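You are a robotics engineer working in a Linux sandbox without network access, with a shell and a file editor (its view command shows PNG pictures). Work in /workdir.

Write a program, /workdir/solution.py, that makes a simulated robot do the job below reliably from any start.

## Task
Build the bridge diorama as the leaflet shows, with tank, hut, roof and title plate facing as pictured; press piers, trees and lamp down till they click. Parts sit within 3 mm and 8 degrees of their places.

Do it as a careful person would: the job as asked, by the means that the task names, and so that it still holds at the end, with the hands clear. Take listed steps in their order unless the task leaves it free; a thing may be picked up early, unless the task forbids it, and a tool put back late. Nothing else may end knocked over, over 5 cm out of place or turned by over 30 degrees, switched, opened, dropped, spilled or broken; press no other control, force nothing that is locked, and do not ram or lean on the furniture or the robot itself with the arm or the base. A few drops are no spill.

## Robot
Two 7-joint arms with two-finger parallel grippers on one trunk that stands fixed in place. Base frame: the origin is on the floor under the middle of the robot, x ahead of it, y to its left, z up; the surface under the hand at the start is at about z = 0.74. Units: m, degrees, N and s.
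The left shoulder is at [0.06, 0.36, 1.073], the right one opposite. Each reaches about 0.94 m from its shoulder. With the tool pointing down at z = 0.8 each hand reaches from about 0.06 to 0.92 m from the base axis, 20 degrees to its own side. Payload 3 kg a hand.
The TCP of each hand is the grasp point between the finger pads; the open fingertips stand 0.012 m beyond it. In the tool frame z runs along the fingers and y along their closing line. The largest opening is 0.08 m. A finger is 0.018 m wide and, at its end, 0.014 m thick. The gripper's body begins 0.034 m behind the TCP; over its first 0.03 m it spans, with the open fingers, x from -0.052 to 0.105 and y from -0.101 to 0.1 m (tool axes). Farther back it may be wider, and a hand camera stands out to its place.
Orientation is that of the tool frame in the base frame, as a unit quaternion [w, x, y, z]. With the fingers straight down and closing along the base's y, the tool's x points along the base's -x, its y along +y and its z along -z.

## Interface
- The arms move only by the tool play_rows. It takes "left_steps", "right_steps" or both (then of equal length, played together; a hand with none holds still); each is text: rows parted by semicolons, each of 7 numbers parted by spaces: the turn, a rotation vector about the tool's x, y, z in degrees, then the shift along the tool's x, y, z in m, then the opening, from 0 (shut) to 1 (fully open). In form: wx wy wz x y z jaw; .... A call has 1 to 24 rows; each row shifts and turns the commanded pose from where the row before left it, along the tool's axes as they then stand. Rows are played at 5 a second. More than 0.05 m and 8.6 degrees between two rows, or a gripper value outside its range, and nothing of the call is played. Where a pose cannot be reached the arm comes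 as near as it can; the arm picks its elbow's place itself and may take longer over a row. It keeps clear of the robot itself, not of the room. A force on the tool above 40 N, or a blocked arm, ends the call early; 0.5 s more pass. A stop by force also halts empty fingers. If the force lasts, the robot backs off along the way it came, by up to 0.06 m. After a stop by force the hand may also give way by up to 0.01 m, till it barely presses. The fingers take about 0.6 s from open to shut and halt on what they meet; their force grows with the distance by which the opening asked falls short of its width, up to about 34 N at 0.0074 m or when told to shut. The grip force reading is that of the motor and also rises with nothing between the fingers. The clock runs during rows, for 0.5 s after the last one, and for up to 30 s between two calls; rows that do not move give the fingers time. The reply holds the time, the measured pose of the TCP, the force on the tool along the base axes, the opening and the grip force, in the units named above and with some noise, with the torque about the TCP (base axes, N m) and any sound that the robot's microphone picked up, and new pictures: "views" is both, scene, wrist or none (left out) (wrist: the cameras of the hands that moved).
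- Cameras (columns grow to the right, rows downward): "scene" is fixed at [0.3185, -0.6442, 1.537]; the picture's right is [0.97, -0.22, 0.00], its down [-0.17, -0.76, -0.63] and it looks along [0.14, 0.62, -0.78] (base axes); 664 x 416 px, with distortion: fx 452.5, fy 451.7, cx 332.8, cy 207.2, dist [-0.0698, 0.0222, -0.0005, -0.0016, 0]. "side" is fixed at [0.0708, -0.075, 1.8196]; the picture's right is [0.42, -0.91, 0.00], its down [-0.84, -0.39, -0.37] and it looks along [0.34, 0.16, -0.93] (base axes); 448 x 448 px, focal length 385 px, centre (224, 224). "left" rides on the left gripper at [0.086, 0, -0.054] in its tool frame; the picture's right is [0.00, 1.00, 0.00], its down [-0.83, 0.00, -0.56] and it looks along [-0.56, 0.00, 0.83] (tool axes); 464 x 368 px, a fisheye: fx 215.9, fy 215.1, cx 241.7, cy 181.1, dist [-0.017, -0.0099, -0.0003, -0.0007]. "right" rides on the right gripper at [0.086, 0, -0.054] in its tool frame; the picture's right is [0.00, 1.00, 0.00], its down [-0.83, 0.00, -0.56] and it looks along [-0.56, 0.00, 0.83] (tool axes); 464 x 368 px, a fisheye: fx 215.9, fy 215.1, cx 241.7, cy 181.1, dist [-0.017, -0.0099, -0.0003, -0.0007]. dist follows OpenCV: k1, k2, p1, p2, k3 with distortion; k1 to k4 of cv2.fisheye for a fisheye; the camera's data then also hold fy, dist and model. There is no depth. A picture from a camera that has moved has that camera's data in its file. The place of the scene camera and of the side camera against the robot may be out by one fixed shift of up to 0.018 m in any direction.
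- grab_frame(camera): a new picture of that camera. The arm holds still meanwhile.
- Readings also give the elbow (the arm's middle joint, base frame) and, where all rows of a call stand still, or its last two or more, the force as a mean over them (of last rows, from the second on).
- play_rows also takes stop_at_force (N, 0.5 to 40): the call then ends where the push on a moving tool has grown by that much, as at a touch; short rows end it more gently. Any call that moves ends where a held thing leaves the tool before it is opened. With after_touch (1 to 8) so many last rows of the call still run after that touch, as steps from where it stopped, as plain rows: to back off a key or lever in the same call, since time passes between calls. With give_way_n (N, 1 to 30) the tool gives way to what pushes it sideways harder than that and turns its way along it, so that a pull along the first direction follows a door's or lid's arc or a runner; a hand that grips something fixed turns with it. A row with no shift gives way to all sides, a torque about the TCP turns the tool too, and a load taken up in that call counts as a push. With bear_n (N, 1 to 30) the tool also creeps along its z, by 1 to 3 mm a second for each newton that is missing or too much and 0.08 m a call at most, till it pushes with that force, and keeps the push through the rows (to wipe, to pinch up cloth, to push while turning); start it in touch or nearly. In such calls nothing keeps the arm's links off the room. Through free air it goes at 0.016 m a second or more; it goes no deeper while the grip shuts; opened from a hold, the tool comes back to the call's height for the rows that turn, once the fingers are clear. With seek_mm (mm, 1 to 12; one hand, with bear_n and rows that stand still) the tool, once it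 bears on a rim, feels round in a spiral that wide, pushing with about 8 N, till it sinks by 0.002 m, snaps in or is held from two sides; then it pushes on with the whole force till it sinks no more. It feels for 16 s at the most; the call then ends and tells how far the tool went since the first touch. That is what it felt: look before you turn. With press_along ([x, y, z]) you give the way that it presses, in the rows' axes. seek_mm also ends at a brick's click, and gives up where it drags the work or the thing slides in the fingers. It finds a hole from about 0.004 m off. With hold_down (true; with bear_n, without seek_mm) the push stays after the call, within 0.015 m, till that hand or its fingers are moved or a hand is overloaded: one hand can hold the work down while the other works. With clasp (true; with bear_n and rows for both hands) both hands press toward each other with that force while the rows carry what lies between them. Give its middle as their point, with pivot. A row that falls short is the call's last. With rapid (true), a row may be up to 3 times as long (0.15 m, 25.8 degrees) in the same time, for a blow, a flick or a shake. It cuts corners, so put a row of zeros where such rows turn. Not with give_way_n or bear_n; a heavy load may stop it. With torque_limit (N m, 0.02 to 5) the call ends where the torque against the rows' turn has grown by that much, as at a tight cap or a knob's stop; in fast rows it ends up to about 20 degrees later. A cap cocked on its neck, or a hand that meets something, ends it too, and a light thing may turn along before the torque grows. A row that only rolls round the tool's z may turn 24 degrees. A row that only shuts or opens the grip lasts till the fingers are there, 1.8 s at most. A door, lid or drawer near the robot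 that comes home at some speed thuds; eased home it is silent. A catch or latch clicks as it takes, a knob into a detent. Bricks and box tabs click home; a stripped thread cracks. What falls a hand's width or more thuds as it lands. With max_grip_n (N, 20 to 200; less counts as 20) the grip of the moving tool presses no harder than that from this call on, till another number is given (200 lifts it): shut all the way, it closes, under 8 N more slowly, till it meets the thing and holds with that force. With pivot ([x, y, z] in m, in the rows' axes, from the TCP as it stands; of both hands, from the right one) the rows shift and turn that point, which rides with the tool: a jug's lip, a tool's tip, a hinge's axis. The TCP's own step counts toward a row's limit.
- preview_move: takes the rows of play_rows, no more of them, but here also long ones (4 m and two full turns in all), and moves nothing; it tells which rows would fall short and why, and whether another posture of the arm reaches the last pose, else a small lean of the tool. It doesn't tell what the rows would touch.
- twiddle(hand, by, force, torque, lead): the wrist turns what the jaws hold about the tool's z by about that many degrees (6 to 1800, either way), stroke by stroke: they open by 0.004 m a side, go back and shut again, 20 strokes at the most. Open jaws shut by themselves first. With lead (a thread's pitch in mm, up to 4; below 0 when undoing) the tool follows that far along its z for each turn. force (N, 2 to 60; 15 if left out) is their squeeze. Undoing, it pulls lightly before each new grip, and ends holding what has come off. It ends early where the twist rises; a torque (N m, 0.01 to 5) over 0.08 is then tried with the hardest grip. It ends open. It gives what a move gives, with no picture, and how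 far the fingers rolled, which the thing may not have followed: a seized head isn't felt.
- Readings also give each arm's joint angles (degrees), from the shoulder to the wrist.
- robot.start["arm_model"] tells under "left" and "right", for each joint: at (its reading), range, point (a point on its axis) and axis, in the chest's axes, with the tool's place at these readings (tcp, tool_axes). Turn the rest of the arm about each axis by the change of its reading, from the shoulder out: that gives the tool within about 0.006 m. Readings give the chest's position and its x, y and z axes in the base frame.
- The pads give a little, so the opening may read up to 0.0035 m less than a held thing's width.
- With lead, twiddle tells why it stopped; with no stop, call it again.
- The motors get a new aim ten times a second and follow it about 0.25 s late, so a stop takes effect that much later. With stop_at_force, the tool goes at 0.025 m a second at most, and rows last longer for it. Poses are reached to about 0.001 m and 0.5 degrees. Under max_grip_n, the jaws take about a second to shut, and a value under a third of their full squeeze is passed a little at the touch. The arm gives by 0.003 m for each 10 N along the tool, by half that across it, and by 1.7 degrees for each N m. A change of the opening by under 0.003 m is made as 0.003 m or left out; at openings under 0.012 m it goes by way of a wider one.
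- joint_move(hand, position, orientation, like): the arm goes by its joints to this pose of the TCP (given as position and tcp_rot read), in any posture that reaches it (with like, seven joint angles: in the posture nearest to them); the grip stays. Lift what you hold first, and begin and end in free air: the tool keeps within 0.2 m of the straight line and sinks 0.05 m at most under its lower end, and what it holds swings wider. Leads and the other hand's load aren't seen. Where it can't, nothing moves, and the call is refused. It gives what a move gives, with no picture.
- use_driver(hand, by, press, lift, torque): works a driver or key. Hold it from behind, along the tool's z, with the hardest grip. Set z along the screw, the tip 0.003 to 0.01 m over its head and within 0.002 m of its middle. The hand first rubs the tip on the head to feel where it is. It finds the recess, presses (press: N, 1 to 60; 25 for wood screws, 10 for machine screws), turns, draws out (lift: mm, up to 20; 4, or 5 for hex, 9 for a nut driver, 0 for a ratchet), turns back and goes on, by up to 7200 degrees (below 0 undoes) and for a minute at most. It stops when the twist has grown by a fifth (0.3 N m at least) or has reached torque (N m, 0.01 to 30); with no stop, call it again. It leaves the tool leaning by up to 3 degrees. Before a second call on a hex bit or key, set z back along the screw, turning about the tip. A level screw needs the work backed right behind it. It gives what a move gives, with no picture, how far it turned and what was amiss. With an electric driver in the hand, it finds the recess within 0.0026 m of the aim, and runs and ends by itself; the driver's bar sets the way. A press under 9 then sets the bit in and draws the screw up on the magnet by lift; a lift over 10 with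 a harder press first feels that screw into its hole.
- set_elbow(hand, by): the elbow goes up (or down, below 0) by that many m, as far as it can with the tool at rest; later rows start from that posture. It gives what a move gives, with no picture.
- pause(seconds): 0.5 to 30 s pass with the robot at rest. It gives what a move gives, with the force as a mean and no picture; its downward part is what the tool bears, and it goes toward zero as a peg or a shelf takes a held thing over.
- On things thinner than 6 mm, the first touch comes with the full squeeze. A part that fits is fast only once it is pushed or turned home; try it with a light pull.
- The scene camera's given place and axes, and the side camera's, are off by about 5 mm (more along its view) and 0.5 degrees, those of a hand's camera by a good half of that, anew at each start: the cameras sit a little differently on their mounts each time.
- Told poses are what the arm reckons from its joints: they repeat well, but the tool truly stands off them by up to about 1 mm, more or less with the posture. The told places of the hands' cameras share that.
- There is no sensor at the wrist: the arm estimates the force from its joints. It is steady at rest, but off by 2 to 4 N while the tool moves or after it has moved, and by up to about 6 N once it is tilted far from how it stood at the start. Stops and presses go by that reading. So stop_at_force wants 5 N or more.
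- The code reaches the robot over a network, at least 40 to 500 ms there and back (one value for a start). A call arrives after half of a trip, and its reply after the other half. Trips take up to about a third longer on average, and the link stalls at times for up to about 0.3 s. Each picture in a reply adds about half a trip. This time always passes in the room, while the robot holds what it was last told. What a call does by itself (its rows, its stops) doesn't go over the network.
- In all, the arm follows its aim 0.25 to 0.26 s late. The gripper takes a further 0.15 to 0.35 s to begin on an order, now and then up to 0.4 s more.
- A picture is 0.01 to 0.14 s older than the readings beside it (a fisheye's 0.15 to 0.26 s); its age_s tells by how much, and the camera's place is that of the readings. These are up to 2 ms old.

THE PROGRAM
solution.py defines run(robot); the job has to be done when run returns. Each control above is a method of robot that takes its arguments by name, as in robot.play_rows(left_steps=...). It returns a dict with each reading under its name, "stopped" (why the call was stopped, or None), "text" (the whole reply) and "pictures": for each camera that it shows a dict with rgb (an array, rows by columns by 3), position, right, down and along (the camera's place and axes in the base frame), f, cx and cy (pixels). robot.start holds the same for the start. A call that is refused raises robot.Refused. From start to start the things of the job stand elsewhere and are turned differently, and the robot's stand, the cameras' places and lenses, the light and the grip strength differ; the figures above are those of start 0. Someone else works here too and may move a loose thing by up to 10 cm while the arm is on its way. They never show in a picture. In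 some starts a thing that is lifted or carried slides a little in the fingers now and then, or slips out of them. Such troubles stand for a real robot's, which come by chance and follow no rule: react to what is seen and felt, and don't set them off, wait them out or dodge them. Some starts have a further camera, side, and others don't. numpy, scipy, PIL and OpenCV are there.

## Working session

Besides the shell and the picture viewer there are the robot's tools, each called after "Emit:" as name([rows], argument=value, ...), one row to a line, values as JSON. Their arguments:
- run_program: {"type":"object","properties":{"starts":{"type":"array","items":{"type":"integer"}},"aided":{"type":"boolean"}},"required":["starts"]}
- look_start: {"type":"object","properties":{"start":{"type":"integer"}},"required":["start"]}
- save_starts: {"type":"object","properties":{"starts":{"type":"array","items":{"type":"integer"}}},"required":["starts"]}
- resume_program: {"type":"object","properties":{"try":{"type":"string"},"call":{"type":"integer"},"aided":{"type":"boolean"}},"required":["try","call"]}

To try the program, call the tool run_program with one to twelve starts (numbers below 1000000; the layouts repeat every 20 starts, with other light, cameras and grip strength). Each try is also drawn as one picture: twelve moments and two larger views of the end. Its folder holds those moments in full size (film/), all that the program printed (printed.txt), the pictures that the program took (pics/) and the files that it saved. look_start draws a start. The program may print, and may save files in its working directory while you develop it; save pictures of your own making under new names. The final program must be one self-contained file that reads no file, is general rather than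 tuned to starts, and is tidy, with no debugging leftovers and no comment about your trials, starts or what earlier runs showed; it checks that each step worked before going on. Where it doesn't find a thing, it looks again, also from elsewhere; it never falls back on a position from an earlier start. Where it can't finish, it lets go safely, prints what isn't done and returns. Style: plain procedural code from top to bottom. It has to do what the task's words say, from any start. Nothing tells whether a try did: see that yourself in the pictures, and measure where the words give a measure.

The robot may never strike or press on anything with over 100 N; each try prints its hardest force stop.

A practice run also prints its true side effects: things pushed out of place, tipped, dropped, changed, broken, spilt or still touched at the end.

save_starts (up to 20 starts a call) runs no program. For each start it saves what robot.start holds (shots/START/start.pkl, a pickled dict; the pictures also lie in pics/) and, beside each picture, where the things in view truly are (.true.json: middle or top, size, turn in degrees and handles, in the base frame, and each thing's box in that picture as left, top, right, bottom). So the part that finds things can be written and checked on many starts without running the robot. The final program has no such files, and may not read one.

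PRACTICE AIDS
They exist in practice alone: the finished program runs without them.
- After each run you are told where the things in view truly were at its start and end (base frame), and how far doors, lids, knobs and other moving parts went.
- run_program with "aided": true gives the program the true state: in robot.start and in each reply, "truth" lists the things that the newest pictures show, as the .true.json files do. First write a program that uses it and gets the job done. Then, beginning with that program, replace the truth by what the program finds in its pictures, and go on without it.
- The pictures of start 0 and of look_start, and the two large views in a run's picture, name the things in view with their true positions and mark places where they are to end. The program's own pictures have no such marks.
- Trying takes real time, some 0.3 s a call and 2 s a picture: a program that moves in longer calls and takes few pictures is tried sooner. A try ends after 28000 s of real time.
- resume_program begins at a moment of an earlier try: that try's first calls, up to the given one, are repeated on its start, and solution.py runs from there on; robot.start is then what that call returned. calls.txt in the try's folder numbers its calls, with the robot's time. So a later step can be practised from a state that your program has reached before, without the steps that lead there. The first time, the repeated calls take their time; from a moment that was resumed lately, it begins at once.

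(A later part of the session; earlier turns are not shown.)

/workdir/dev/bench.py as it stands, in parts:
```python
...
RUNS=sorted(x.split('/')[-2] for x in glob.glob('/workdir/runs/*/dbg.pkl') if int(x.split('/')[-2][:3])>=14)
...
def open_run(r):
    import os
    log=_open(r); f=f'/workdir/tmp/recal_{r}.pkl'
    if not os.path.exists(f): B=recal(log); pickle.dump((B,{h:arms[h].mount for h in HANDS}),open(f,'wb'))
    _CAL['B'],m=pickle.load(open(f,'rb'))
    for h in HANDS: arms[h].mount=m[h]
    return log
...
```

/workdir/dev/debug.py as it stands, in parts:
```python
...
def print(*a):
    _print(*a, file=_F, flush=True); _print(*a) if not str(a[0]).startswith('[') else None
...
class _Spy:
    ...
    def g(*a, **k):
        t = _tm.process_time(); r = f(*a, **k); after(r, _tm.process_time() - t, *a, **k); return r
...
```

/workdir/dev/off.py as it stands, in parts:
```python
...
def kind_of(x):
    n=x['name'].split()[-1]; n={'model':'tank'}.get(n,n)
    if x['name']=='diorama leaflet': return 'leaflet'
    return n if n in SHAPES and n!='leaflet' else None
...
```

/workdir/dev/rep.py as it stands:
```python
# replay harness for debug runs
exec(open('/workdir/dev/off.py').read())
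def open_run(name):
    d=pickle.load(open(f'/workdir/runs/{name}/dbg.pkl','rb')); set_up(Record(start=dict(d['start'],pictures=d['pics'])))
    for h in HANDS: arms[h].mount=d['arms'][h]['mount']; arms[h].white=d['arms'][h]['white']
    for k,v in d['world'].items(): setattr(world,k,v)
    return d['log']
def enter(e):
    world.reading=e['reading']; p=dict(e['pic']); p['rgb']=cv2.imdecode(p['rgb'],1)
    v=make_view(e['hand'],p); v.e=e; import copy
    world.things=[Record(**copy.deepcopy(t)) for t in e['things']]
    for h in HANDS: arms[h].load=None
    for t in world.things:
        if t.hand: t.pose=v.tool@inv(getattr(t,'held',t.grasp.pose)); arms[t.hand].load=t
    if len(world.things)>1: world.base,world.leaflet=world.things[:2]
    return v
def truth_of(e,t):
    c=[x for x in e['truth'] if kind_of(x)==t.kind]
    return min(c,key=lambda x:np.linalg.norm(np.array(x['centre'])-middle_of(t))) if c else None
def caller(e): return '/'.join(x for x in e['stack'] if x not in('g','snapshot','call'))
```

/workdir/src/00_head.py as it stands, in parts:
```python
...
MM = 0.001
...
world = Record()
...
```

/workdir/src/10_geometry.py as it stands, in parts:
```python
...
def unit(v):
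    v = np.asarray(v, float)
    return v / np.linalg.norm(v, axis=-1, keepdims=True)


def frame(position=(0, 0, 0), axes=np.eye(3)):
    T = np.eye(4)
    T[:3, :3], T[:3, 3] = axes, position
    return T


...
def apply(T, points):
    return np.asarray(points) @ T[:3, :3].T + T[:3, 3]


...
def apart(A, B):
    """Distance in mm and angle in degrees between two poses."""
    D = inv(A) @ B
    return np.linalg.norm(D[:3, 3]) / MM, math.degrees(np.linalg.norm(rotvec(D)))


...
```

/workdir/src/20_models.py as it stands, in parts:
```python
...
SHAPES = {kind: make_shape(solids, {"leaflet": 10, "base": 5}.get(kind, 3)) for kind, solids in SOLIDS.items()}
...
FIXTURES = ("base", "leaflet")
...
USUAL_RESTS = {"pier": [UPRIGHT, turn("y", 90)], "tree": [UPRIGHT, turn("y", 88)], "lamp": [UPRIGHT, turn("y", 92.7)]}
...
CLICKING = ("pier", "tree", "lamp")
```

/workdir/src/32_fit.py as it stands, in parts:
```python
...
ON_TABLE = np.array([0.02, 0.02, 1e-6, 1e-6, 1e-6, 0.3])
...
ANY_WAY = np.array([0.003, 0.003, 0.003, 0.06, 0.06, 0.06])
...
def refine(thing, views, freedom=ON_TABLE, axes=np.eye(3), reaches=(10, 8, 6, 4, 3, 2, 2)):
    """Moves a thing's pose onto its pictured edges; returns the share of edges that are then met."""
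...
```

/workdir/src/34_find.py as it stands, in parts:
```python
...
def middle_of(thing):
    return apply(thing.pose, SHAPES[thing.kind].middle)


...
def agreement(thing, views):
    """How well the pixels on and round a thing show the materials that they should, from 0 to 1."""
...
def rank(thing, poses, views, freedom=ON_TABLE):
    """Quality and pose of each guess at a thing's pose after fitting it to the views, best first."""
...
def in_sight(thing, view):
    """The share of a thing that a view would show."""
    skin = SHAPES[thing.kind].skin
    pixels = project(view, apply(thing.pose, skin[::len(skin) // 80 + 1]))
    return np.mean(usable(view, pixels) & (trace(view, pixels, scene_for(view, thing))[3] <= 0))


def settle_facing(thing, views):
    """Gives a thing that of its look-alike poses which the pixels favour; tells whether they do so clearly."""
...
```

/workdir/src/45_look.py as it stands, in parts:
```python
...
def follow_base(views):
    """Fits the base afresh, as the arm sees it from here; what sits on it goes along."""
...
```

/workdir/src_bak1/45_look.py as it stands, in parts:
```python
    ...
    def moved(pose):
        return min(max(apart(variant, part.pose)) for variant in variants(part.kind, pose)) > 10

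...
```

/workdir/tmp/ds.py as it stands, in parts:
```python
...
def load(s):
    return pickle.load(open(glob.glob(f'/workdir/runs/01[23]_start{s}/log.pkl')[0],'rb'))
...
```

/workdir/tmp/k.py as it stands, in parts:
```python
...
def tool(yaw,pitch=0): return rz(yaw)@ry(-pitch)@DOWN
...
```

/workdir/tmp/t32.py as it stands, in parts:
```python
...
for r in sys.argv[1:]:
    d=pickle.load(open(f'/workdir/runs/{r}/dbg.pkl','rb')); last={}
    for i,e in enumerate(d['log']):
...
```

```bash
cd /workdir; export OMP_NUM_THREADS=1 OPENBLAS_NUM_THREADS=1; cat >> dev/bench.py <<'E'
def picks(runs=RUNS):
    for r in runs:
        log=open_run(r); last=None
        for i,e in enumerate(log):
            if e['stack'][-3:].count('pick') and 'make_sure' not in e['stack']:
                v=enter(e); c=[t for t in world.things if t.kind not in FIXTURES and t.seat is None and t.handled]
                p=min(c,key=lambda t:np.linalg.norm(middle_of(t)-apply(v.tool,(0,0,.07)))); x=truth_of(e,p)
                key=(p.kind,tuple(x['centre'])) if x else None
                if x and key!=last: yield r,i+1,v,e,p,x
                last=key
E
cat > tmp/t46.py <<'E'
exec(open('/workdir/dev/bench.py').read())
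from collections import defaultdict
exec(open('/workdir/tmp/var.py').read())
R=defaultdict(list); rng=np.random.default_rng(0)
for r,i,v,e,p,x in picks(RUNS[int(sys.argv[1])::2]):
    if np.linalg.norm(middle_of(p)-x['centre'])>.008 or (x['tilt']>10 and p.kind not in USUAL_RESTS): continue
    ax=np.array([np.cross(unit(v.tool[:3,1]*(1,1,0)),(0,0,1)),unit(v.tool[:3,1]*(1,1,0))])
    e0=(middle_of(p)-x['centre'])/MM; P=frame(np.r_[-e0[:2],0]*MM)@p.pose
    out=[]
    for d in (-6,-3,0,3,6):
        q,pose=rank(p,[frame(ax[0]*d*MM)@P],[v])[0]; out.append([q,*ax@(apply(pose,SHAPES[p.kind].middle)-x['centre'])/MM])
    out=np.array(out); b=out[out[:,0].argmax()]
    R[p.kind+('_lying' if x['tilt']>10 else '')].append([*ax@e0,*b,*(np.abs(out[:,1]-b[1])>1.2)])
    if np.abs(b[1:]).max()>2: print(r,i,p.kind,out.ravel())
for k in sorted(R):
    a=np.array(R[k]); print(f'{k:11}',len(a),'prior',a[:,:2].mean(0),a[:,:2].std(0),'best',a[:,3:5].mean(0),a[:,3:5].std(0),'q',a[:,2].mean().round(2),a[:,2].min().round(2),'stuck',a[:,5:].sum(0))
E
echo > tmp/var.py; time (python3 tmp/t46.py 0 > tmp/o0.txt & python3 tmp/t46.py 1 > tmp/o1.txt; wait); cat tmp/o0.txt tmp/o1.txt
```

```text
Traceback (most recent call last):
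  File "/workdir/tmp/t46.py", line 5, in <module>
    for r,i,v,e,p,x in picks(RUNS[int(sys.argv[1])::2]):
                       ~~~~~^^^^^^^^^^^^^^^^^^^^^^^^^^^
  File "<string>", line 33, in picks
AttributeError: 'types.SimpleNamespace' object has no attribute 'handled'
Traceback (most recent call last):
  File "/workdir/tmp/t46.py", line 5, in <module>
    for r,i,v,e,p,x in picks(RUNS[int(sys.argv[1])::2]):
                       ~~~~~^^^^^^^^^^^^^^^^^^^^^^^^^^^
  File "<string>", line 33, in picks
AttributeError: 'types.SimpleNamespace' object has no attribute 'handled'

real	0m0.659s
user	0m1.184s
sys	0m0.098s
```

```bash
cd /workdir; export OMP_NUM_THREADS=1 OPENBLAS_NUM_THREADS=1; sed -i 's/ and t.handled\]/]/' dev/bench.py;  time (python3 tmp/t46.py 0 > tmp/o0.txt & python3 tmp/t46.py 1 > tmp/o1.txt; wait); cat tmp/o0.txt tmp/o1.txt
```

```text
015_start2 76 tree [ 0.63 -2.28  0.35  0.63 -2.22  0.34  0.63 -2.21  0.34  0.63 -2.18  0.34  0.64 -2.03  0.33]
015_start6 31 truss [ 0. -6. -0.  0. -3.  0.  0.  0.  0.  0.  3. -0.  0.  6.  0.]
015_start8 23 hut [ 0.   -6.    0.    0.   -3.    0.    0.    0.    0.    0.    3.   -0.    0.16 10.83  0.26]
deck        11 prior [ 0.57 -0.92] [1.65 2.07] best [-0.09  0.17] [0.62 0.33] q 0.57 0.5 stuck [ 0.  0.  0.  6. 10.]
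hut         11 prior [ 0.28 -0.91] [1.84 1.19] best [1.04 0.08] [3.13 0.57] q 0.63 0.16 stuck [1. 1. 1. 1. 0.]
lamp        9 prior [-0.62  0.02] [1.07 0.66] best [-0.29  0.15] [0.44 0.6 ] q 0.71 0.56 stuck [0. 0. 0. 0. 0.]
lamp_lying  12 prior [-0.45 -0.23] [1.24 2.68] best [0.12 0.29] [0.92 0.49] q 0.7 0.55 stuck [1. 0. 0. 0. 2.]
pier        22 prior [-0.04 -0.1 ] [0.63 0.56] best [0.22 0.12] [0.69 0.41] q 0.62 0.54 stuck [22. 11.  1. 18. 22.]
pier_lying  29 prior [-0.05  0.37] [1.36 1.41] best [0.08 0.32] [0.77 0.53] q 0.71 0.58 stuck [2. 0. 0. 0. 2.]
plate       18 prior [-0.05  0.68] [1.47 1.47] best [ 0.19 -0.  ] [0.69 0.56] q 0.71 0.54 stuck [1. 0. 0. 0. 1.]
roof        12 prior [-0.52  0.09] [1.17 1.17] best [0.15 0.19] [0.51 0.44] q 0.66 0.61 stuck [0. 0. 0. 0. 2.]
tank        16 prior [-0.18  0.74] [1.12 0.89] best [-0.12  0.28] [0.56 0.4 ] q 0.7 0.6 stuck [5. 0. 0. 1. 7.]
tree        18 prior [-0.94 -0.34] [1.28 0.99] best [0.05 0.34] [0.55 0.51] q 0.71 0.66 stuck [0. 0. 0. 0. 0.]
tree_lying  22 prior [-0.14 -0.09] [1.34 1.88] best [-0.09  0.04] [0.87 0.59] q 0.71 0.51 stuck [0. 0. 0. 0. 0.]
truss       22 prior [-0.4   0.51] [1.7  1.65] best [-0.06  0.17] [1.43 0.46] q 0.5 0.0 stuck [0. 1. 1. 1. 1.]
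014_start1 54 hut [0.56 1.03 2.05 0.56 1.03 2.05 0.56 1.03 2.05 0.56 1.03 2.05 0.57 1.03 2.05]
015_start5 21 pier [ 0.47 -5.43  0.84  0.55 -0.8   0.84  0.53  0.31  0.84  0.58  2.26  0.84  0.5   3.97  0.9 ]
016_start11 24 pier [0.65 2.26 0.44 0.65 2.27 0.44 0.65 2.28 0.43 0.65 2.28 0.43 0.65 2.28 0.41]
deck        12 prior [0.29 0.53] [0.73 1.25] best [0.17 0.22] [0.6  0.41] q 0.57 0.52 stuck [ 0.  0.  0.  5. 10.]
hut         8 prior [0.2  0.68] [0.91 0.92] best [0.32 0.41] [0.43 0.67] q 0.61 0.53 stuck [0. 0. 0. 0. 0.]
lamp        8 prior [ 0.11 -0.34] [0.67 0.32] best [-0.31  0.29] [0.56 0.24] q 0.74 0.69 stuck [0. 0. 0. 0. 0.]
lamp_lying  10 prior [-0.59 -0.12] [1.05 0.87] best [0.15 0.36] [0.7  0.54] q 0.74 0.69 stuck [0. 0. 0. 0. 0.]
pier        33 prior [-0.01  0.37] [0.93 0.78] best [0.18 0.57] [0.74 0.57] q 0.59 0.53 stuck [33.  9.  4. 30. 33.]
pier_lying  33 prior [ 0.03 -0.34] [0.99 1.05] best [0.34 0.22] [0.94 0.71] q 0.7 0.63 stuck [1. 0. 0. 0. 0.]
plate       18 prior [0.38 0.08] [0.97 0.72] best [0.46 0.24] [0.35 0.49] q 0.7 0.63 stuck [5. 0. 0. 0. 0.]
roof        12 prior [-0.22  0.24] [1.03 0.72] best [0.22 0.42] [0.71 0.43] q 0.66 0.58 stuck [0. 0. 0. 0. 0.]
tank        19 prior [-0.07  0.12] [1.04 0.9 ] best [-0.27  0.35] [0.61 0.37] q 0.73 0.68 stuck [5. 0. 0. 0. 9.]
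tree        16 prior [-0.1  -0.17] [1.95 1.15] best [0.06 0.58] [0.57 0.61] q 0.7 0.67 stuck [0. 0. 0. 0. 0.]
tree_lying  17 prior [ 0.05 -0.02] [1.17 1.36] best [-0.11  0.24] [0.67 0.6 ] q 0.65 0.56 stuck [1. 1. 1. 0. 1.]
truss       22 prior [-0.15 -0.14] [1.9  0.62] best [-0.02  0.14] [0.68 0.47] q 0.51 0.42 stuck [0. 0. 0. 0. 0.]
real	0m40.074s
user	1m11.672s
sys	0m3.122s
```

```bash
cd /workdir; export OMP_NUM_THREADS=1 OPENBLAS_NUM_THREADS=1; cat > tmp/t47.py <<'E'
exec(open('/workdir/dev/bench.py').read())
FIX=np.array([.0003,.0003,1e-6,1e-6,1e-6,.005])
for r in [r for r in RUNS if r>='016'][int(sys.argv[1])::2]:
    log=open_run(r); idx=[i for i,e in enumerate(log) if 'look_over' in e['stack']][:4]
    if not idx: continue
    vs=[enter(log[i]) for i in idx]; e=log[idx[-1]]; follow_base(vs); print(r,len(vs))
    for p in world.things:
        if p.seat is None or p.kind in CLICKING: continue
        seated=p.pose.copy(); x=truth_of(e,p); err=(middle_of(p)-x['centre'])/MM if x else None
        q0=rank(p,[seated],vs,FIX)[0][0]; g=Record(**vars(p)); m0=refine(g,vs,FIX); a0=agreement(g,vs)
        o=f"  {p.kind:6} seat-true {err} vis {np.mean([in_sight(p,v) for v in vs]):.2f} q0 {q0:.2f} (met {m0:.2f} agr {a0:.2f})"
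        for fr in (ON_TABLE,ANY_WAY):
            q,pose=rank(p,[seated],vs,fr)[0]; o+=f" | q {q:.2f} {np.array(apart(seated,pose))}"
        p.lost=False; g=Record(**vars(p)); s=settle_facing(g,vs); print(o,s,round(apart(g.pose,seated)[1]))
E
time (python3 tmp/t47.py 0 > tmp/o0.txt & python3 tmp/t47.py 1 > tmp/o1.txt; wait); cat tmp/o0.txt tmp/o1.txt
```

```text
016_start0 4
  deck   seat-true [ 0.47  0.43 -1.1 ] vis 0.26 q0 0.54 (met 0.35 agr 0.84) | q 0.54 [0.32 0.09] | q 0.54 [0.51 0.85] True 0
  tank   seat-true [ 0.15  0.14 -0.3 ] vis 0.97 q0 0.62 (met 0.42 agr 0.91) | q 0.62 [0.46 0.04] | q 0.62 [0.69 0.79] True 0
  roof   seat-true [0.13 0.04 0.1 ] vis 0.61 q0 0.62 (met 0.50 agr 0.77) | q 0.63 [1.19 0.02] | q 0.69 [1.27 0.52] True 0
  truss  seat-true [ 0.5   0.01 -0.55] vis 0.81 q0 0.55 (met 0.36 agr 0.83) | q 0.55 [0.45 0.39] | q 0.55 [1.29 1.14] True 0
  truss  seat-true [ 0.43 -0.15 -0.55] vis 0.74 q0 0.53 (met 0.37 agr 0.76) | q 0.53 [0.7  0.13] | q 0.53 [1.17 0.88] True 0
  plate  seat-true [-0.46  0.6  -0.55] vis 0.71 q0 0.66 (met 0.59 agr 0.74) | q 0.65 [0.81 0.06] | q 0.66 [1.3  1.01] True 0
  hut    seat-true [ 0.08  0.04 -0.5 ] vis 0.29 q0 0.43 (met 0.37 agr 0.50) | q 0.45 [0.36 0.38] | q 0.46 [0.87 1.02] False 0
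016_start12 4
  deck   seat-true [-0.57 -0.53 -1.1 ] vis 0.32 q0 0.47 (met 0.28 agr 0.79) | q 0.47 [0.92 0.01] | q 0.49 [1.88 1.51] True 0
  tank   seat-true [-0.77  0.76 -0.3 ] vis 0.93 q0 0.59 (met 0.39 agr 0.88) | q 0.59 [1.31 0.17] | q 0.59 [1.78 1.19] True 0
  roof   seat-true [-0.75 -0.09  0.1 ] vis 0.54 q0 0.67 (met 0.54 agr 0.83) | q 0.68 [0.61 0.03] | q 0.72 [1.13 0.18] True 0
  truss  seat-true [ 0.44  0.51 -0.55] vis 0.76 q0 0.53 (met 0.35 agr 0.80) | q 0.53 [1.17 0.27] | q 0.57 [1.27 0.52] True 0
  truss  seat-true [ 0.41  0.43 -0.55] vis 0.71 q0 0.45 (met 0.32 agr 0.64) | q 0.45 [1.02 0.06] | q 0.46 [1.33 0.34] True 0
  plate  seat-true [ 0.4   0.38 -0.55] vis 0.64 q0 0.60 (met 0.51 agr 0.69) | q 0.60 [0.6  0.11] | q 0.65 [1.23 0.33] True 0
  hut    seat-true [ 0.3  -0.09 -0.5 ] vis 0.14 q0 0.49 (met 0.46 agr 0.52) | q 0.51 [0.58 0.52] | q 0.54 [1.44 0.73] False 0
016_start14 4
  deck   seat-true [-1.15 -0.44 -1.1 ] vis 0.34 q0 0.46 (met 0.29 agr 0.74) | q 0.47 [0.85 0.06] | q 0.47 [1.26 2.05] True 0
  tank   seat-true [-0.98  1.27 -0.3 ] vis 0.93 q0 0.60 (met 0.42 agr 0.85) | q 0.60 [1.74 0.26] | q 0.60 [1.61 0.42] True 0
  roof   seat-true [-1.4  -0.09  0.1 ] vis 0.34 q0 0.64 (met 0.51 agr 0.80) | q 0.67 [1.47 0.08] | q 0.69 [1.21 0.78] True 0
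  truss  seat-true [-1.14 -0.27 -0.55] vis 0.84 q0 0.61 (met 0.40 agr 0.93) | q 0.61 [0.85 0.32] | q 0.64 [1.24 0.82] True 0
  truss  seat-true [-1.16 -0.6  -0.55] vis 0.69 q0 0.51 (met 0.39 agr 0.67) | q 0.52 [0.49 0.01] | q 0.54 [1.26 0.95] True 0
  plate  seat-true [-0.13 -0.1  -0.55] vis 0.88 q0 0.58 (met 0.45 agr 0.76) | q 0.58 [0.32 0.09] | q 0.60 [1.21 0.75] True 0
  hut    seat-true [-1.45 -0.09 -0.5 ] vis 0.35 q0 0.53 (met 0.52 agr 0.54) | q 0.54 [0.81 0.01] | q 0.56 [0.77 0.48] False 0
016_start16 4
  deck   seat-true [ 0.46 -0.17 -1.1 ] vis 0.34 q0 0.52 (met 0.32 agr 0.84) | q 0.52 [1.91 0.31] | q 0.55 [1.84 2.58] True 0
  tank   seat-true [-0.53  1.53 -0.3 ] vis 0.96 q0 0.63 (met 0.45 agr 0.88) | q 0.63 [0.65 0.05] | q 0.63 [0.62 1.07] True 0
  roof   seat-true [-0.38  0.91  0.1 ] vis 0.59 q0 0.68 (met 0.60 agr 0.78) | q 0.69 [0.84 0.32] | q 0.72 [0.79 0.7 ] True 0
  truss  seat-true [ 0.46  0.78 -0.55] vis 0.81 q0 0.54 (met 0.33 agr 0.90) | q 0.54 [0.35 0.46] | q 0.57 [1.53 0.36] True 0
  truss  seat-true [ 0.46 -0.12 -0.55] vis 0.79 q0 0.52 (met 0.38 agr 0.72) | q 0.52 [1.14 0.01] | q 0.56 [1.55 0.21] True 0
  plate  seat-true [ 0.46  0.73 -0.55] vis 0.82 q0 0.55 (met 0.40 agr 0.74) | q 0.55 [0.32 0.23] | q 0.62 [2.32 3.54] True 0
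  hut    seat-true [-0.43  0.91 -0.5 ] vis 0.34 q0 0.51 (met 0.48 agr 0.53) | q 0.50 [0.37 0.36] | q 0.53 [0.58 1.18] True 0
016_start18 4
  deck   seat-true [-0.11  0.29 -1.1 ] vis 0.30 q0 0.46 (met 0.27 agr 0.78) | q 0.47 [0.84 0.06] | q 0.46 [0.85 0.45] True 0
  tank   seat-true [-0.68  0.   -0.3 ] vis 0.94 q0 0.57 (met 0.39 agr 0.84) | q 0.57 [1.04 0.2 ] | q 0.58 [1.29 0.73] True 0
  roof   seat-true [-0.08  0.89  0.1 ] vis 0.63 q0 0.65 (met 0.55 agr 0.76) | q 0.67 [1.82 0.56] | q 0.67 [1.76 0.62] True 0
  truss  seat-true [-0.18 -0.57 -0.55] vis 0.74 q0 0.52 (met 0.37 agr 0.74) | q 0.52 [0.42 0.14] | q 0.52 [0.4  0.17] True 0
  truss  seat-true [-0.05  0.15 -0.55] vis 0.79 q0 0.54 (met 0.37 agr 0.78) | q 0.54 [0.28 0.09] | q 0.56 [0.64 1.08] True 0
  plate  seat-true [ 0.01  0.01 -0.55] vis 0.69 q0 0.65 (met 0.57 agr 0.73) | q 0.64 [0.68 0.23] | q 0.66 [0.88 0.56] True 0
  hut    seat-true [-1.13 -0.11 -0.5 ] vis 0.33 q0 0.49 (met 0.47 agr 0.52) | q 0.53 [1.34 0.  ] | q 0.52 [1.35 0.4 ] True 0
016_start5 4
  deck   seat-true [ 0.15  0.27 -1.1 ] vis 0.29 q0 0.47 (met 0.29 agr 0.76) | q 0.46 [1.86 0.5 ] | q 0.53 [2.36 0.94] True 0
  tank   seat-true [ 0.13 -0.03 -0.3 ] vis 0.95 q0 0.57 (met 0.37 agr 0.88) | q 0.57 [0.49 0.03] | q 0.57 [1.26 0.77] True 0
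  roof   seat-true [-0.14  0.14  0.1 ] vis 0.66 q0 0.60 (met 0.48 agr 0.76) | q 0.62 [0.68 0.14] | q 0.69 [1.13 0.4 ] True 0
  truss  seat-true [ 0.15  0.19 -0.55] vis 0.73 q0 0.45 (met 0.31 agr 0.67) | q 0.45 [0.54 0.26] | q 0.51 [1.61 0.13] True 0
  truss  seat-true [ 0.15  0.36 -0.55] vis 0.83 q0 0.53 (met 0.32 agr 0.88) | q 0.53 [0.22 0.12] | q 0.57 [1.27 0.49] True 0
  plate  seat-true [ 0.15  0.45 -0.55] vis 0.81 q0 0.60 (met 0.48 agr 0.76) | q 0.61 [0.87 0.15] | q 0.64 [1.15 2.23] True 0
  hut    seat-true [-0.19  0.14 -0.5 ] vis 0.45 q0 0.47 (met 0.42 agr 0.53) | q 0.47 [0.63 0.04] | q 0.50 [1.27 0.5 ] False 90
016_start13 4
  deck   seat-true [-0.93  0.13 -1.1 ] vis 0.31 q0 0.50 (met 0.31 agr 0.83) | q 0.50 [0.82 0.29] | q 0.54 [2.08 1.25] True 0
  tank   seat-true [-0.02  0.13 -0.3 ] vis 0.94 q0 0.63 (met 0.43 agr 0.91) | q 0.63 [0.25 0.35] | q 0.62 [0.57 0.49] True 0
  roof   seat-true [-0.68  0.83  0.1 ] vis 0.55 q0 0.69 (met 0.59 agr 0.80) | q 0.70 [1.02 0.18] | q 0.72 [1.   0.62] True 0
  truss  seat-true [-0.43 -0.18 -0.55] vis 0.73 q0 0.56 (met 0.43 agr 0.74) | q 0.56 [0.38 0.66] | q 0.59 [1.32 0.79] True 0
  truss  seat-true [-0.42  0.43 -0.55] vis 0.89 q0 0.58 (met 0.37 agr 0.90) | q 0.58 [0.07 0.01] | q 0.60 [1.39 0.59] True 0
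  plate  seat-true [ 0.09  0.74 -0.55] vis 0.83 q0 0.64 (met 0.52 agr 0.80) | q 0.65 [0.52 0.  ] | q 0.65 [1.74 2.89] True 0
  hut    seat-true [-0.73 -0.16 -0.5 ] vis 0.22 q0 0.47 (met 0.42 agr 0.52) | q 0.47 [0.41 1.72] | q 0.50 [0.89 1.29] False 0
016_start19 4
  deck   seat-true [ 0.13 -0.02 -1.1 ] vis 0.30 q0 0.50 (met 0.30 agr 0.81) | q 0.48 [1.94 0.16] | q 0.52 [2.13 2.26] True 0
  tank   seat-true [ 0.05  1.68 -0.3 ] vis 0.95 q0 0.65 (met 0.46 agr 0.92) | q 0.65 [0.86 0.08] | q 0.65 [0.76 0.41] True 0
  roof   seat-true [-0.15  0.38  0.1 ] vis 0.54 q0 0.64 (met 0.52 agr 0.79) | q 0.65 [1.07 0.18] | q 0.70 [1.08 0.29] True 0
  truss  seat-true [ 0.13  0.36 -0.55] vis 0.74 q0 0.54 (met 0.36 agr 0.83) | q 0.55 [0.89 0.53] | q 0.56 [1.56 0.97] True 0
  truss  seat-true [ 0.13  0.59 -0.55] vis 0.74 q0 0.50 (met 0.36 agr 0.70) | q 0.50 [0.75 0.05] | q 0.53 [1.28 0.34] True 0
  plate  seat-true [ 0.13  0.75 -0.55] vis 0.77 q0 0.60 (met 0.48 agr 0.74) | q 0.60 [0.62 0.09] | q 0.64 [1.19 3.13] True 0
  hut    seat-true [-0.2   1.38 -0.5 ] vis 0.30 q0 0.45 (met 0.40 agr 0.52) | q 0.46 [0.57 0.23] | q 0.48 [0.66 0.52] False 0
016_start8 4
  deck   seat-true [ 0.42 -0.52 -1.1 ] vis 0.28 q0 0.53 (met 0.34 agr 0.81) | q 0.55 [2.18 0.06] | q 0.56 [2.59 0.27] True 0
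  tank   seat-true [ 0.24  0.51 -0.3 ] vis 0.97 q0 0.58 (met 0.38 agr 0.88) | q 0.58 [1.11 0.15] | q 0.59 [1.46 0.72] True 0
  roof   seat-true [ 0.09 -0.06  0.1 ] vis 0.62 q0 0.64 (met 0.52 agr 0.78) | q 0.64 [1.09 0.23] | q 0.70 [1.17 0.56] True 0
  truss  seat-true [ 0.78 -0.25 -0.55] vis 0.80 q0 0.52 (met 0.33 agr 0.80) | q 0.52 [0.26 0.05] | q 0.54 [1.04 0.36] True 0
  truss  seat-true [ 0.05 -0.8  -0.55] vis 0.80 q0 0.56 (met 0.37 agr 0.84) | q 0.56 [0.51 0.23] | q 0.57 [1.44 0.65] True 0
  plate  seat-true [ 0.69 -0.08 -0.55] vis 0.70 q0 0.62 (met 0.53 agr 0.73) | q 0.62 [0.72 0.35] | q 0.63 [1.04 0.36] True 0
  hut    seat-true [ 0.04 -0.04 -0.5 ] vis 0.26 q0 0.46 (met 0.41 agr 0.51) | q 0.47 [0.34 0.35] | q 0.49 [0.7  0.49] False 0
real	0m43.777s
user	1m5.639s
sys	0m0.730s
```

```bash
cd /workdir; cut -c1-200 runs/016_start11/log.txt | head -40; echo; grep -n "stopped\|Trying" runs/016_start15/log.txt | cut -c1-260; grep -n -B4 -A3 "force" runs/016_start15/log.txt | cut -c1-220 | head -40
```

```text
[53 88s p16] survey cpu 46 ['base', 'leaflet', 'deck', 'tank', 'roof', 'truss', 'truss', 'plate', 'tree', 'tree', 'hut', 'pier', 'pier', 'lamp'] {'left': array([-3.5,  3.4,  1. ]), 'right': array([ 0.
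[53 88s p16] PLAN pier cpu 6.3: lay l 1.3 w66.7277666548774 tilt42 at [266.2 401.6] gcost 3.7 > l 0.5 w66.7277666548774 tilt42 at [347. -48.]
[58 125s p17]   spot pier True cpu 1.0 est-true [-0.4  1.2 -0. ]  tilt 90.0/90
[58 125s p17]   facing True est-true [-0.4  1.2 -0. ]  tilt 90.0/90
Trying again: the fingers did not close on the pier.
[63 135s p17] PLAN pier cpu 5.9: lay l 1.3 w66.72776665906713 tilt42 at [263.9 402.5] gcost 3.7 > l 0.5 w66.72776665906713 tilt42 at [347. -48.]
[67 144s p18]   spot pier True cpu 0.8 est-true [-1.2  0.3 -0. ]  tilt 90.0/90
[67 144s p18]   facing True est-true [-1.2  0.3 -0. ]  tilt 90.0/90
[67 144s p18]   pick False gap 79.0
[67 144s p18] PLAN pier cpu 2.6: lay l 1.2 w26.000000000000004 tilt42 at [246.7 375.1] gcost 1.5 > l 2.3 w26.000000000000004 tilt42 at [437. 698.]
[71 151s p19]   spot pier True cpu 0.9 est-true [-1.   0.6 -0. ]  tilt 90.0/90
[75 159s p19]   pick True gap 26.3
[78 163s p20]   load gap 26.1 slid [-0.3 -0.1 -0.7] est-true [-1.8 -1.  -1.3]  tilt 89.8/89
[78 163s p20]   spot truss True cpu 0.6 est-true [-3.   0.1 -0.2] yaw -0.3 tilt 0.0/0
[83 171s p20] PLAN pier cpu 1.9: lay l 3.2 w15 tilt30 at [437. 698.] gcost 0.0 > l 0.2 w15 tilt60 at [422. 685.]
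[89 181s p21]   spot pier True cpu 1.4 est-true [-1.7  1.2 -0. ]  tilt 90.0/90
[93 190s p21]   pick True gap 15.0
[97 196s p22]   load gap 15.0 slid [ 0.8  0.8 -0.4] est-true [-0.   0.4 -0.5] yaw 0.1 tilt 0.1/1
[102 204s p22] PLAN pier cpu 0.7: insert l 0.2 w20 tilt0 at [422. 685.] gcost 0.0 > l 0.9 w20 tilt0 at [462.7 188.8]
[107 213s p23]   spot pier True cpu 1.1 est-true [-1.6  1.5 -0. ]  tilt 90.0/90
[107 213s p23]   facing True est-true [-1.6  1.5 -0. ]  tilt 90.0/90
[107 213s p23]   pick False gap 32.9
[107 213s p23] PLAN pier cpu 2.2: lay l 0.5 w15 tilt30 at [316.8 616.3] gcost 0.0 > l 0.4 w15 tilt60 at [362. 685.]
[111 226s p24]   spot pier True cpu 1.1 est-true [-2.3 -0.9 -0. ]  tilt 90.0/90
[115 234s p24]   pick True gap 15.0
[119 241s p25]   load gap 15.0 slid [ 0.4  0.7 -2.3] est-true [ 0.7  0.4 -2.2] yaw 0.1 tilt 0.1/1
[124 250s p25] PLAN pier cpu 0.5: insert l 0.2 w20 tilt0 at [362. 685.] gcost 0.0 > l 0.9 w20 tilt0 at [462.7 188.8]
[129 256s p26]   spot pier True cpu 1.1 est-true [-1.6 -0.2 -0. ] yaw -0.7 tilt 0.0/0
[129 256s p26]   facing False est-true [-3.1 -0.9 -0. ]  tilt 180.0/0
[132 262s p27]   facing True est-true [-1.7 -0.2  0. ] yaw -0.8 tilt 0.0/0
[132 262s p27]   pick False gap 32.9
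[132 262s p27] PLAN pier cpu 0.6: insert l 0.2 w20 tilt0 at [416.3 684.8] gcost 0.0 > l 0.9 w20 tilt0 at [462.7 188.8]
[136 267s p28]   spot pier True cpu 1.1 est-true [-1.1  1.3 -0. ] yaw -0.1 tilt 0.0/0
[136 267s p28]   facing False est-true [-1.1  1.3 -0. ] yaw -0.1 tilt 0.0/0
[139 271s p29]   facing True est-true [-1.   1.2 -0. ] yaw -0.2 tilt 0.0/0
[139 271s p29]   pick False gap 32.9
[139 271s p29] PLAN pier cpu 0.6: insert l 0.2 w20 tilt0 at [361.  685.2] gcost 0.0 > l 0.9 w20 tilt0 at [462.7 188.8]
[143 276s p30]   spot pier True cpu 1.2 est-true [-1.6  0.1 -0. ] yaw -0.9 tilt 0.0/0
[143 276s p30]   facing False est-true [-3.1 -0.7 -0. ]  tilt 180.0/0
[146 281s p31]   facing True est-true [-1.7 -0.2 -0. ] yaw -0.9 tilt 0.0/0

151:Trying again: the plate does not go into its place.
228:Trying again: the plate does not go into its place.
305:Trying again: the plate does not go into its place.
382:Trying again: the plate does not go into its place.
422:[861 1070s p161]    play_rows stopped: stopped in row 6 (right hand): the force on the tool passed its limit at 40 N (the readings are from after the stop); the commanded pose is now the measured one heard: None
460:Trying again: the plate does not go into its place.
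537:Trying again: the plate does not go into its place.
614:Trying again: the plate does not go into its place.
691:Trying again: the plate does not go into its place.
418-[854 1064s p160]     base est-true [3.2 1.6 0.5] yaw -0.4 tilt 0.0/0
419-[856 1067s p160]     TAP plate height 6.4 F [ 1.6 -0.7  0.4] TRUE off base-axes [-2.3  0.2  5.6] tap-axes [0.2 2.3] yaw 0.0 tilt 0
420-[859 1068s p161]   load gap 75.0 slid [0.2 0.3 0.5] est-true [0.9 0.2 0.4] yaw -0.5 tilt 0.2/0
421-[859 1068s p161]     base est-true [3.7 1.5 0.5] yaw -0.8 tilt 0.0/0
422:[861 1070s p161]    play_rows stopped: stopped in row 6 (right hand): the force on the tool passed its limit at 40 N (the readings are from after the stop); the commanded pose is now the measured one heard: None
423-[861 1071s p161]     TAP plate height 6.5 F [ 0.9 -0.2 -1.1] TRUE off base-axes [-2.8  4.2  5.6] tap-axes [4.1 2.8] yaw -1.0 tilt 0
424-[864 1073s p162]   load gap 75.0 slid [0.3 0.4 0.5] est-true [ 1.1 -0.2 -0. ] yaw -0.0 tilt 0.4/1
425-[864 1073s p162]     base est-true [3.4 1.3 0.5] yaw -0.7 tilt 0.0/0
```

```bash
cd /workdir; grep -v "TAP\|base est" runs/016_start17/log.txt | awk '/PLAN plate/{f=1} f' | cut -c1-200 | head -40
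```

```text
[291 495s p55] PLAN plate cpu 0.6: insert r 0.0 w76 tilt0 at [ 476.3 -275.3] gcost 0.0 > r 3.3 w76 tilt0 at [372.8 183. ]
[296 504s p56]   spot plate True cpu 0.3 est-true [-0.7  0.1  0.3] yaw -0.2 tilt 0.0/0
[296 504s p56]   facing True est-true [-0.7  0.1  0.3] yaw -0.2 tilt 0.0/0
[300 509s p56]    play_rows stopped: stopped in row 4 (right hand): the held thing left the tool; the commanded pose is now the measured one heard: None
Trying again: the plate has slipped out of the fingers.
[315 528s p60]   facing True est-true [-0.3  0.6 -0.6]  tilt 106.7/111
[315 528s p60]   examined plate True cpu 4 at [ 475. -276.] est-true [-0.3  0.6 -0.6]  tilt 106.7/111
[315 528s p60] PLAN plate cpu 4.7: pass r 0.0 w65.69459512570444 tilt0 at [ 462.3 -271.8] gcost 1.9 > 
[319 544s p61]   spot plate True cpu 0.2 est-true [-0.7 -0.  -0.6]  tilt 106.7/111
Trying again: the fingers did not close on the plate.
[324 552s p61] PLAN plate cpu 3.8: pass r 0.0 w65.69459512586018 tilt0 at [ 462.  -272.3] gcost 1.9 > 
[328 558s p62]   spot plate True cpu 0.2 est-true [ 3.5 -1.4  4.3] yaw 179.2 tilt 0.0/111
[328 558s p62]   facing True est-true [ 3.5 -1.3  4.3] yaw 179.3 tilt 0.0/111
[328 558s p62]   pick False gap 77.3
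[328 558s p62] PLAN plate cpu 0.5: insert r 0.1 w76 tilt15 at [ 430.5 -296.3] gcost 0.3 > r 1.7 w76 tilt15 at [372.8 183. ]
[332 562s p63]   spot plate True cpu 0.2 est-true [ 1.5 -1.2  4.3] yaw 0.4 tilt 0.0/111
[332 562s p63]   facing True est-true [ 1.5 -1.2  4.3] yaw 0.3 tilt 0.0/111
[332 562s p63]   pick False gap 77.3
[332 562s p63] PLAN plate cpu 0.5: insert r 0.3 w76 tilt0 at [ 428.5 -296.2] gcost 0.0 > r 3.3 w76 tilt0 at [372.8 183. ]
[336 566s p64]   spot plate True cpu 0.2 est-true [ 2.2 -1.8  4.3] yaw 179.7 tilt 0.0/111
[336 566s p64]   facing True est-true [ 2.2 -1.8  4.3] yaw 179.7 tilt 0.0/111
[336 566s p64]   pick False gap 77.3
[336 566s p64] PLAN plate cpu 0.5: insert r 0.1 w76 tilt15 at [ 429.2 -296.8] gcost 0.3 > r 1.7 w76 tilt15 at [372.8 183. ]
[340 570s p65]   spot plate True cpu 0.2 est-true [ 1.5 -1.4  4.3] yaw 0.0 tilt 0.0/111
[340 570s p65]   facing True est-true [ 1.6 -1.4  4.3] yaw -0.0 tilt 0.0/111
[340 570s p65]   pick False gap 77.3
[340 570s p65] PLAN plate cpu 0.5: insert r 0.3 w76 tilt0 at [ 428.6 -296.4] gcost 0.0 > r 3.3 w76 tilt0 at [372.8 183. ]
[344 574s p66]   spot plate True cpu 0.3 est-true [ 2.2 -1.9  4.3] yaw 179.8 tilt 0.0/111
[344 574s p66]   facing True est-true [ 2.2 -1.9  4.3] yaw 179.8 tilt 0.0/111
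[344 574s p66]   pick False gap 77.3
[344 574s p66] PLAN plate cpu 0.5: insert r 0.1 w76 tilt15 at [ 429.2 -296.9] gcost 0.3 > r 1.7 w76 tilt15 at [372.8 183. ]
[348 578s p67]   spot plate True cpu 0.2 est-true [ 1.2 -1.3  4.3] yaw -0.2 tilt 0.0/111
[348 578s p67]   facing True est-true [ 1.2 -1.3  4.3] yaw -0.2 tilt 0.0/111
[348 578s p67]   pick False gap 77.3
[348 578s p67] PLAN plate cpu 0.5: insert r 0.4 w76 tilt0 at [ 428.2 -296.3] gcost 0.0 > r 3.3 w76 tilt0 at [372.8 183. ]
[352 582s p68]   spot plate True cpu 0.2 est-true [ 1.7 -1.5  4.3] yaw 0.2 tilt 0.0/111
[356 589s p68]   pick True gap 75.0
[360 595s p69]   load gap 75.0 slid [ 0.1 -0.4 -2.5] est-true [1.6 0.1 1.6] yaw -0.1 tilt 0.1/111
[363 599s p70]   load gap 75.0 slid [ 0.   0.1 -2.5] est-true [2.1 0.7 1.3] yaw 0.4 tilt 0.2/111
[368 605s p71]   load gap 75.0 slid [-0.   0.3 -2.4] est-true [2.  0.4 1.7] yaw -0.1 tilt 0.5/111
```

```bash
cd /workdir; for d in runs/01[456]*/; do s=$(grep -o "the [a-z]* has slipped\|the [a-z]* is not in the fingers\|left the tool" $d/log.txt | grep -v "left the" | awk '{print $2}' | tr '\n' ' '); echo "$d picks $(grep -c 'pick True' $d/log.txt) slips: $s"; done; cat > tmp/t48.py <<'E'
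exec(open('/workdir/dev/bench.py').read())
for r in RUNS:
    log=pickle.load(open(f'/workdir/runs/{r}/dbg.pkl','rb'))['log']; last={}; moved=set()
    for i,e in enumerate(log):
        for x in e['truth']:
            k=x['name']+str(x.get('id',''))
            if kind_of(x) in('deck','tank','plate','hut','roof','lamp','base','leaflet') or not kind_of(x):
                if k in last and k not in moved and np.linalg.norm(np.subtract(x['centre'],last[k]['centre']))>.004:
                    moved.add(k)
                    if abs(x['centre'][2]-last[k]['centre'][2])<.002 and not any(t['kind']==kind_of(x) and (t.get('seat') is not None or t['hand']) for t in e['things']): print(r,i,k,np.subtract(x['centre'],last[k]['centre'])*1000,x['yaw']-last[k]['yaw'])
                last[k]=x
E
python3 tmp/t48.py | grep -i "deck\|model\|plate\|hut\|roof\|lamp\|base\|leaflet" | head -30
```

```text
runs/014_start0/ picks  slips: 
runs/014_start1/ picks  slips: 
runs/015_start0/ picks 11 slips: tank 
runs/015_start10/ picks 19 slips: 
runs/015_start2/ picks 19 slips: 
runs/015_start3/ picks 21 slips: 
runs/015_start4/ picks 19 slips: tank 
runs/015_start5/ picks 23 slips: 
runs/015_start6/ picks 20 slips: 
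runs/015_start7/ picks 18 slips: 
runs/015_start8/ picks 14 slips: 
runs/015_start9/ picks 24 slips: 
runs/016_start0/ picks 18 slips: pier roof 
runs/016_start11/ picks 3 slips: 
runs/016_start12/ picks 20 slips: 
runs/016_start13/ picks 18 slips: pier 
runs/016_start14/ picks 23 slips: plate plate 
runs/016_start15/ picks 17 slips: 
runs/016_start16/ picks 21 slips: lamp 
runs/016_start17/ picks 13 slips: pier pier plate 
runs/016_start18/ picks 25 slips: plate 
runs/016_start19/ picks 19 slips: 
runs/016_start5/ picks 20 slips: 
runs/016_start8/ picks 17 slips: 
015_start0 71 hut roof [-45. 284.  -1.] 140.0
015_start2 36 diorama base [-4.  2.  0.] 0.0
015_start3 81 diorama leaflet [  3. -17.   0.] 0.0
016_start0 62 hut roof [-3. -5.  0.] 2.0
016_start16 60 model street lamp [-25.  79.   0.] 79.0grep: runs/014_start0//log.txt: No such file or directory
grep: runs/014_start0//log.txt: No such file or directory
grep: runs/014_start1//log.txt: No such file or directory
grep: runs/014_start1//log.txt: No such file or directory
```

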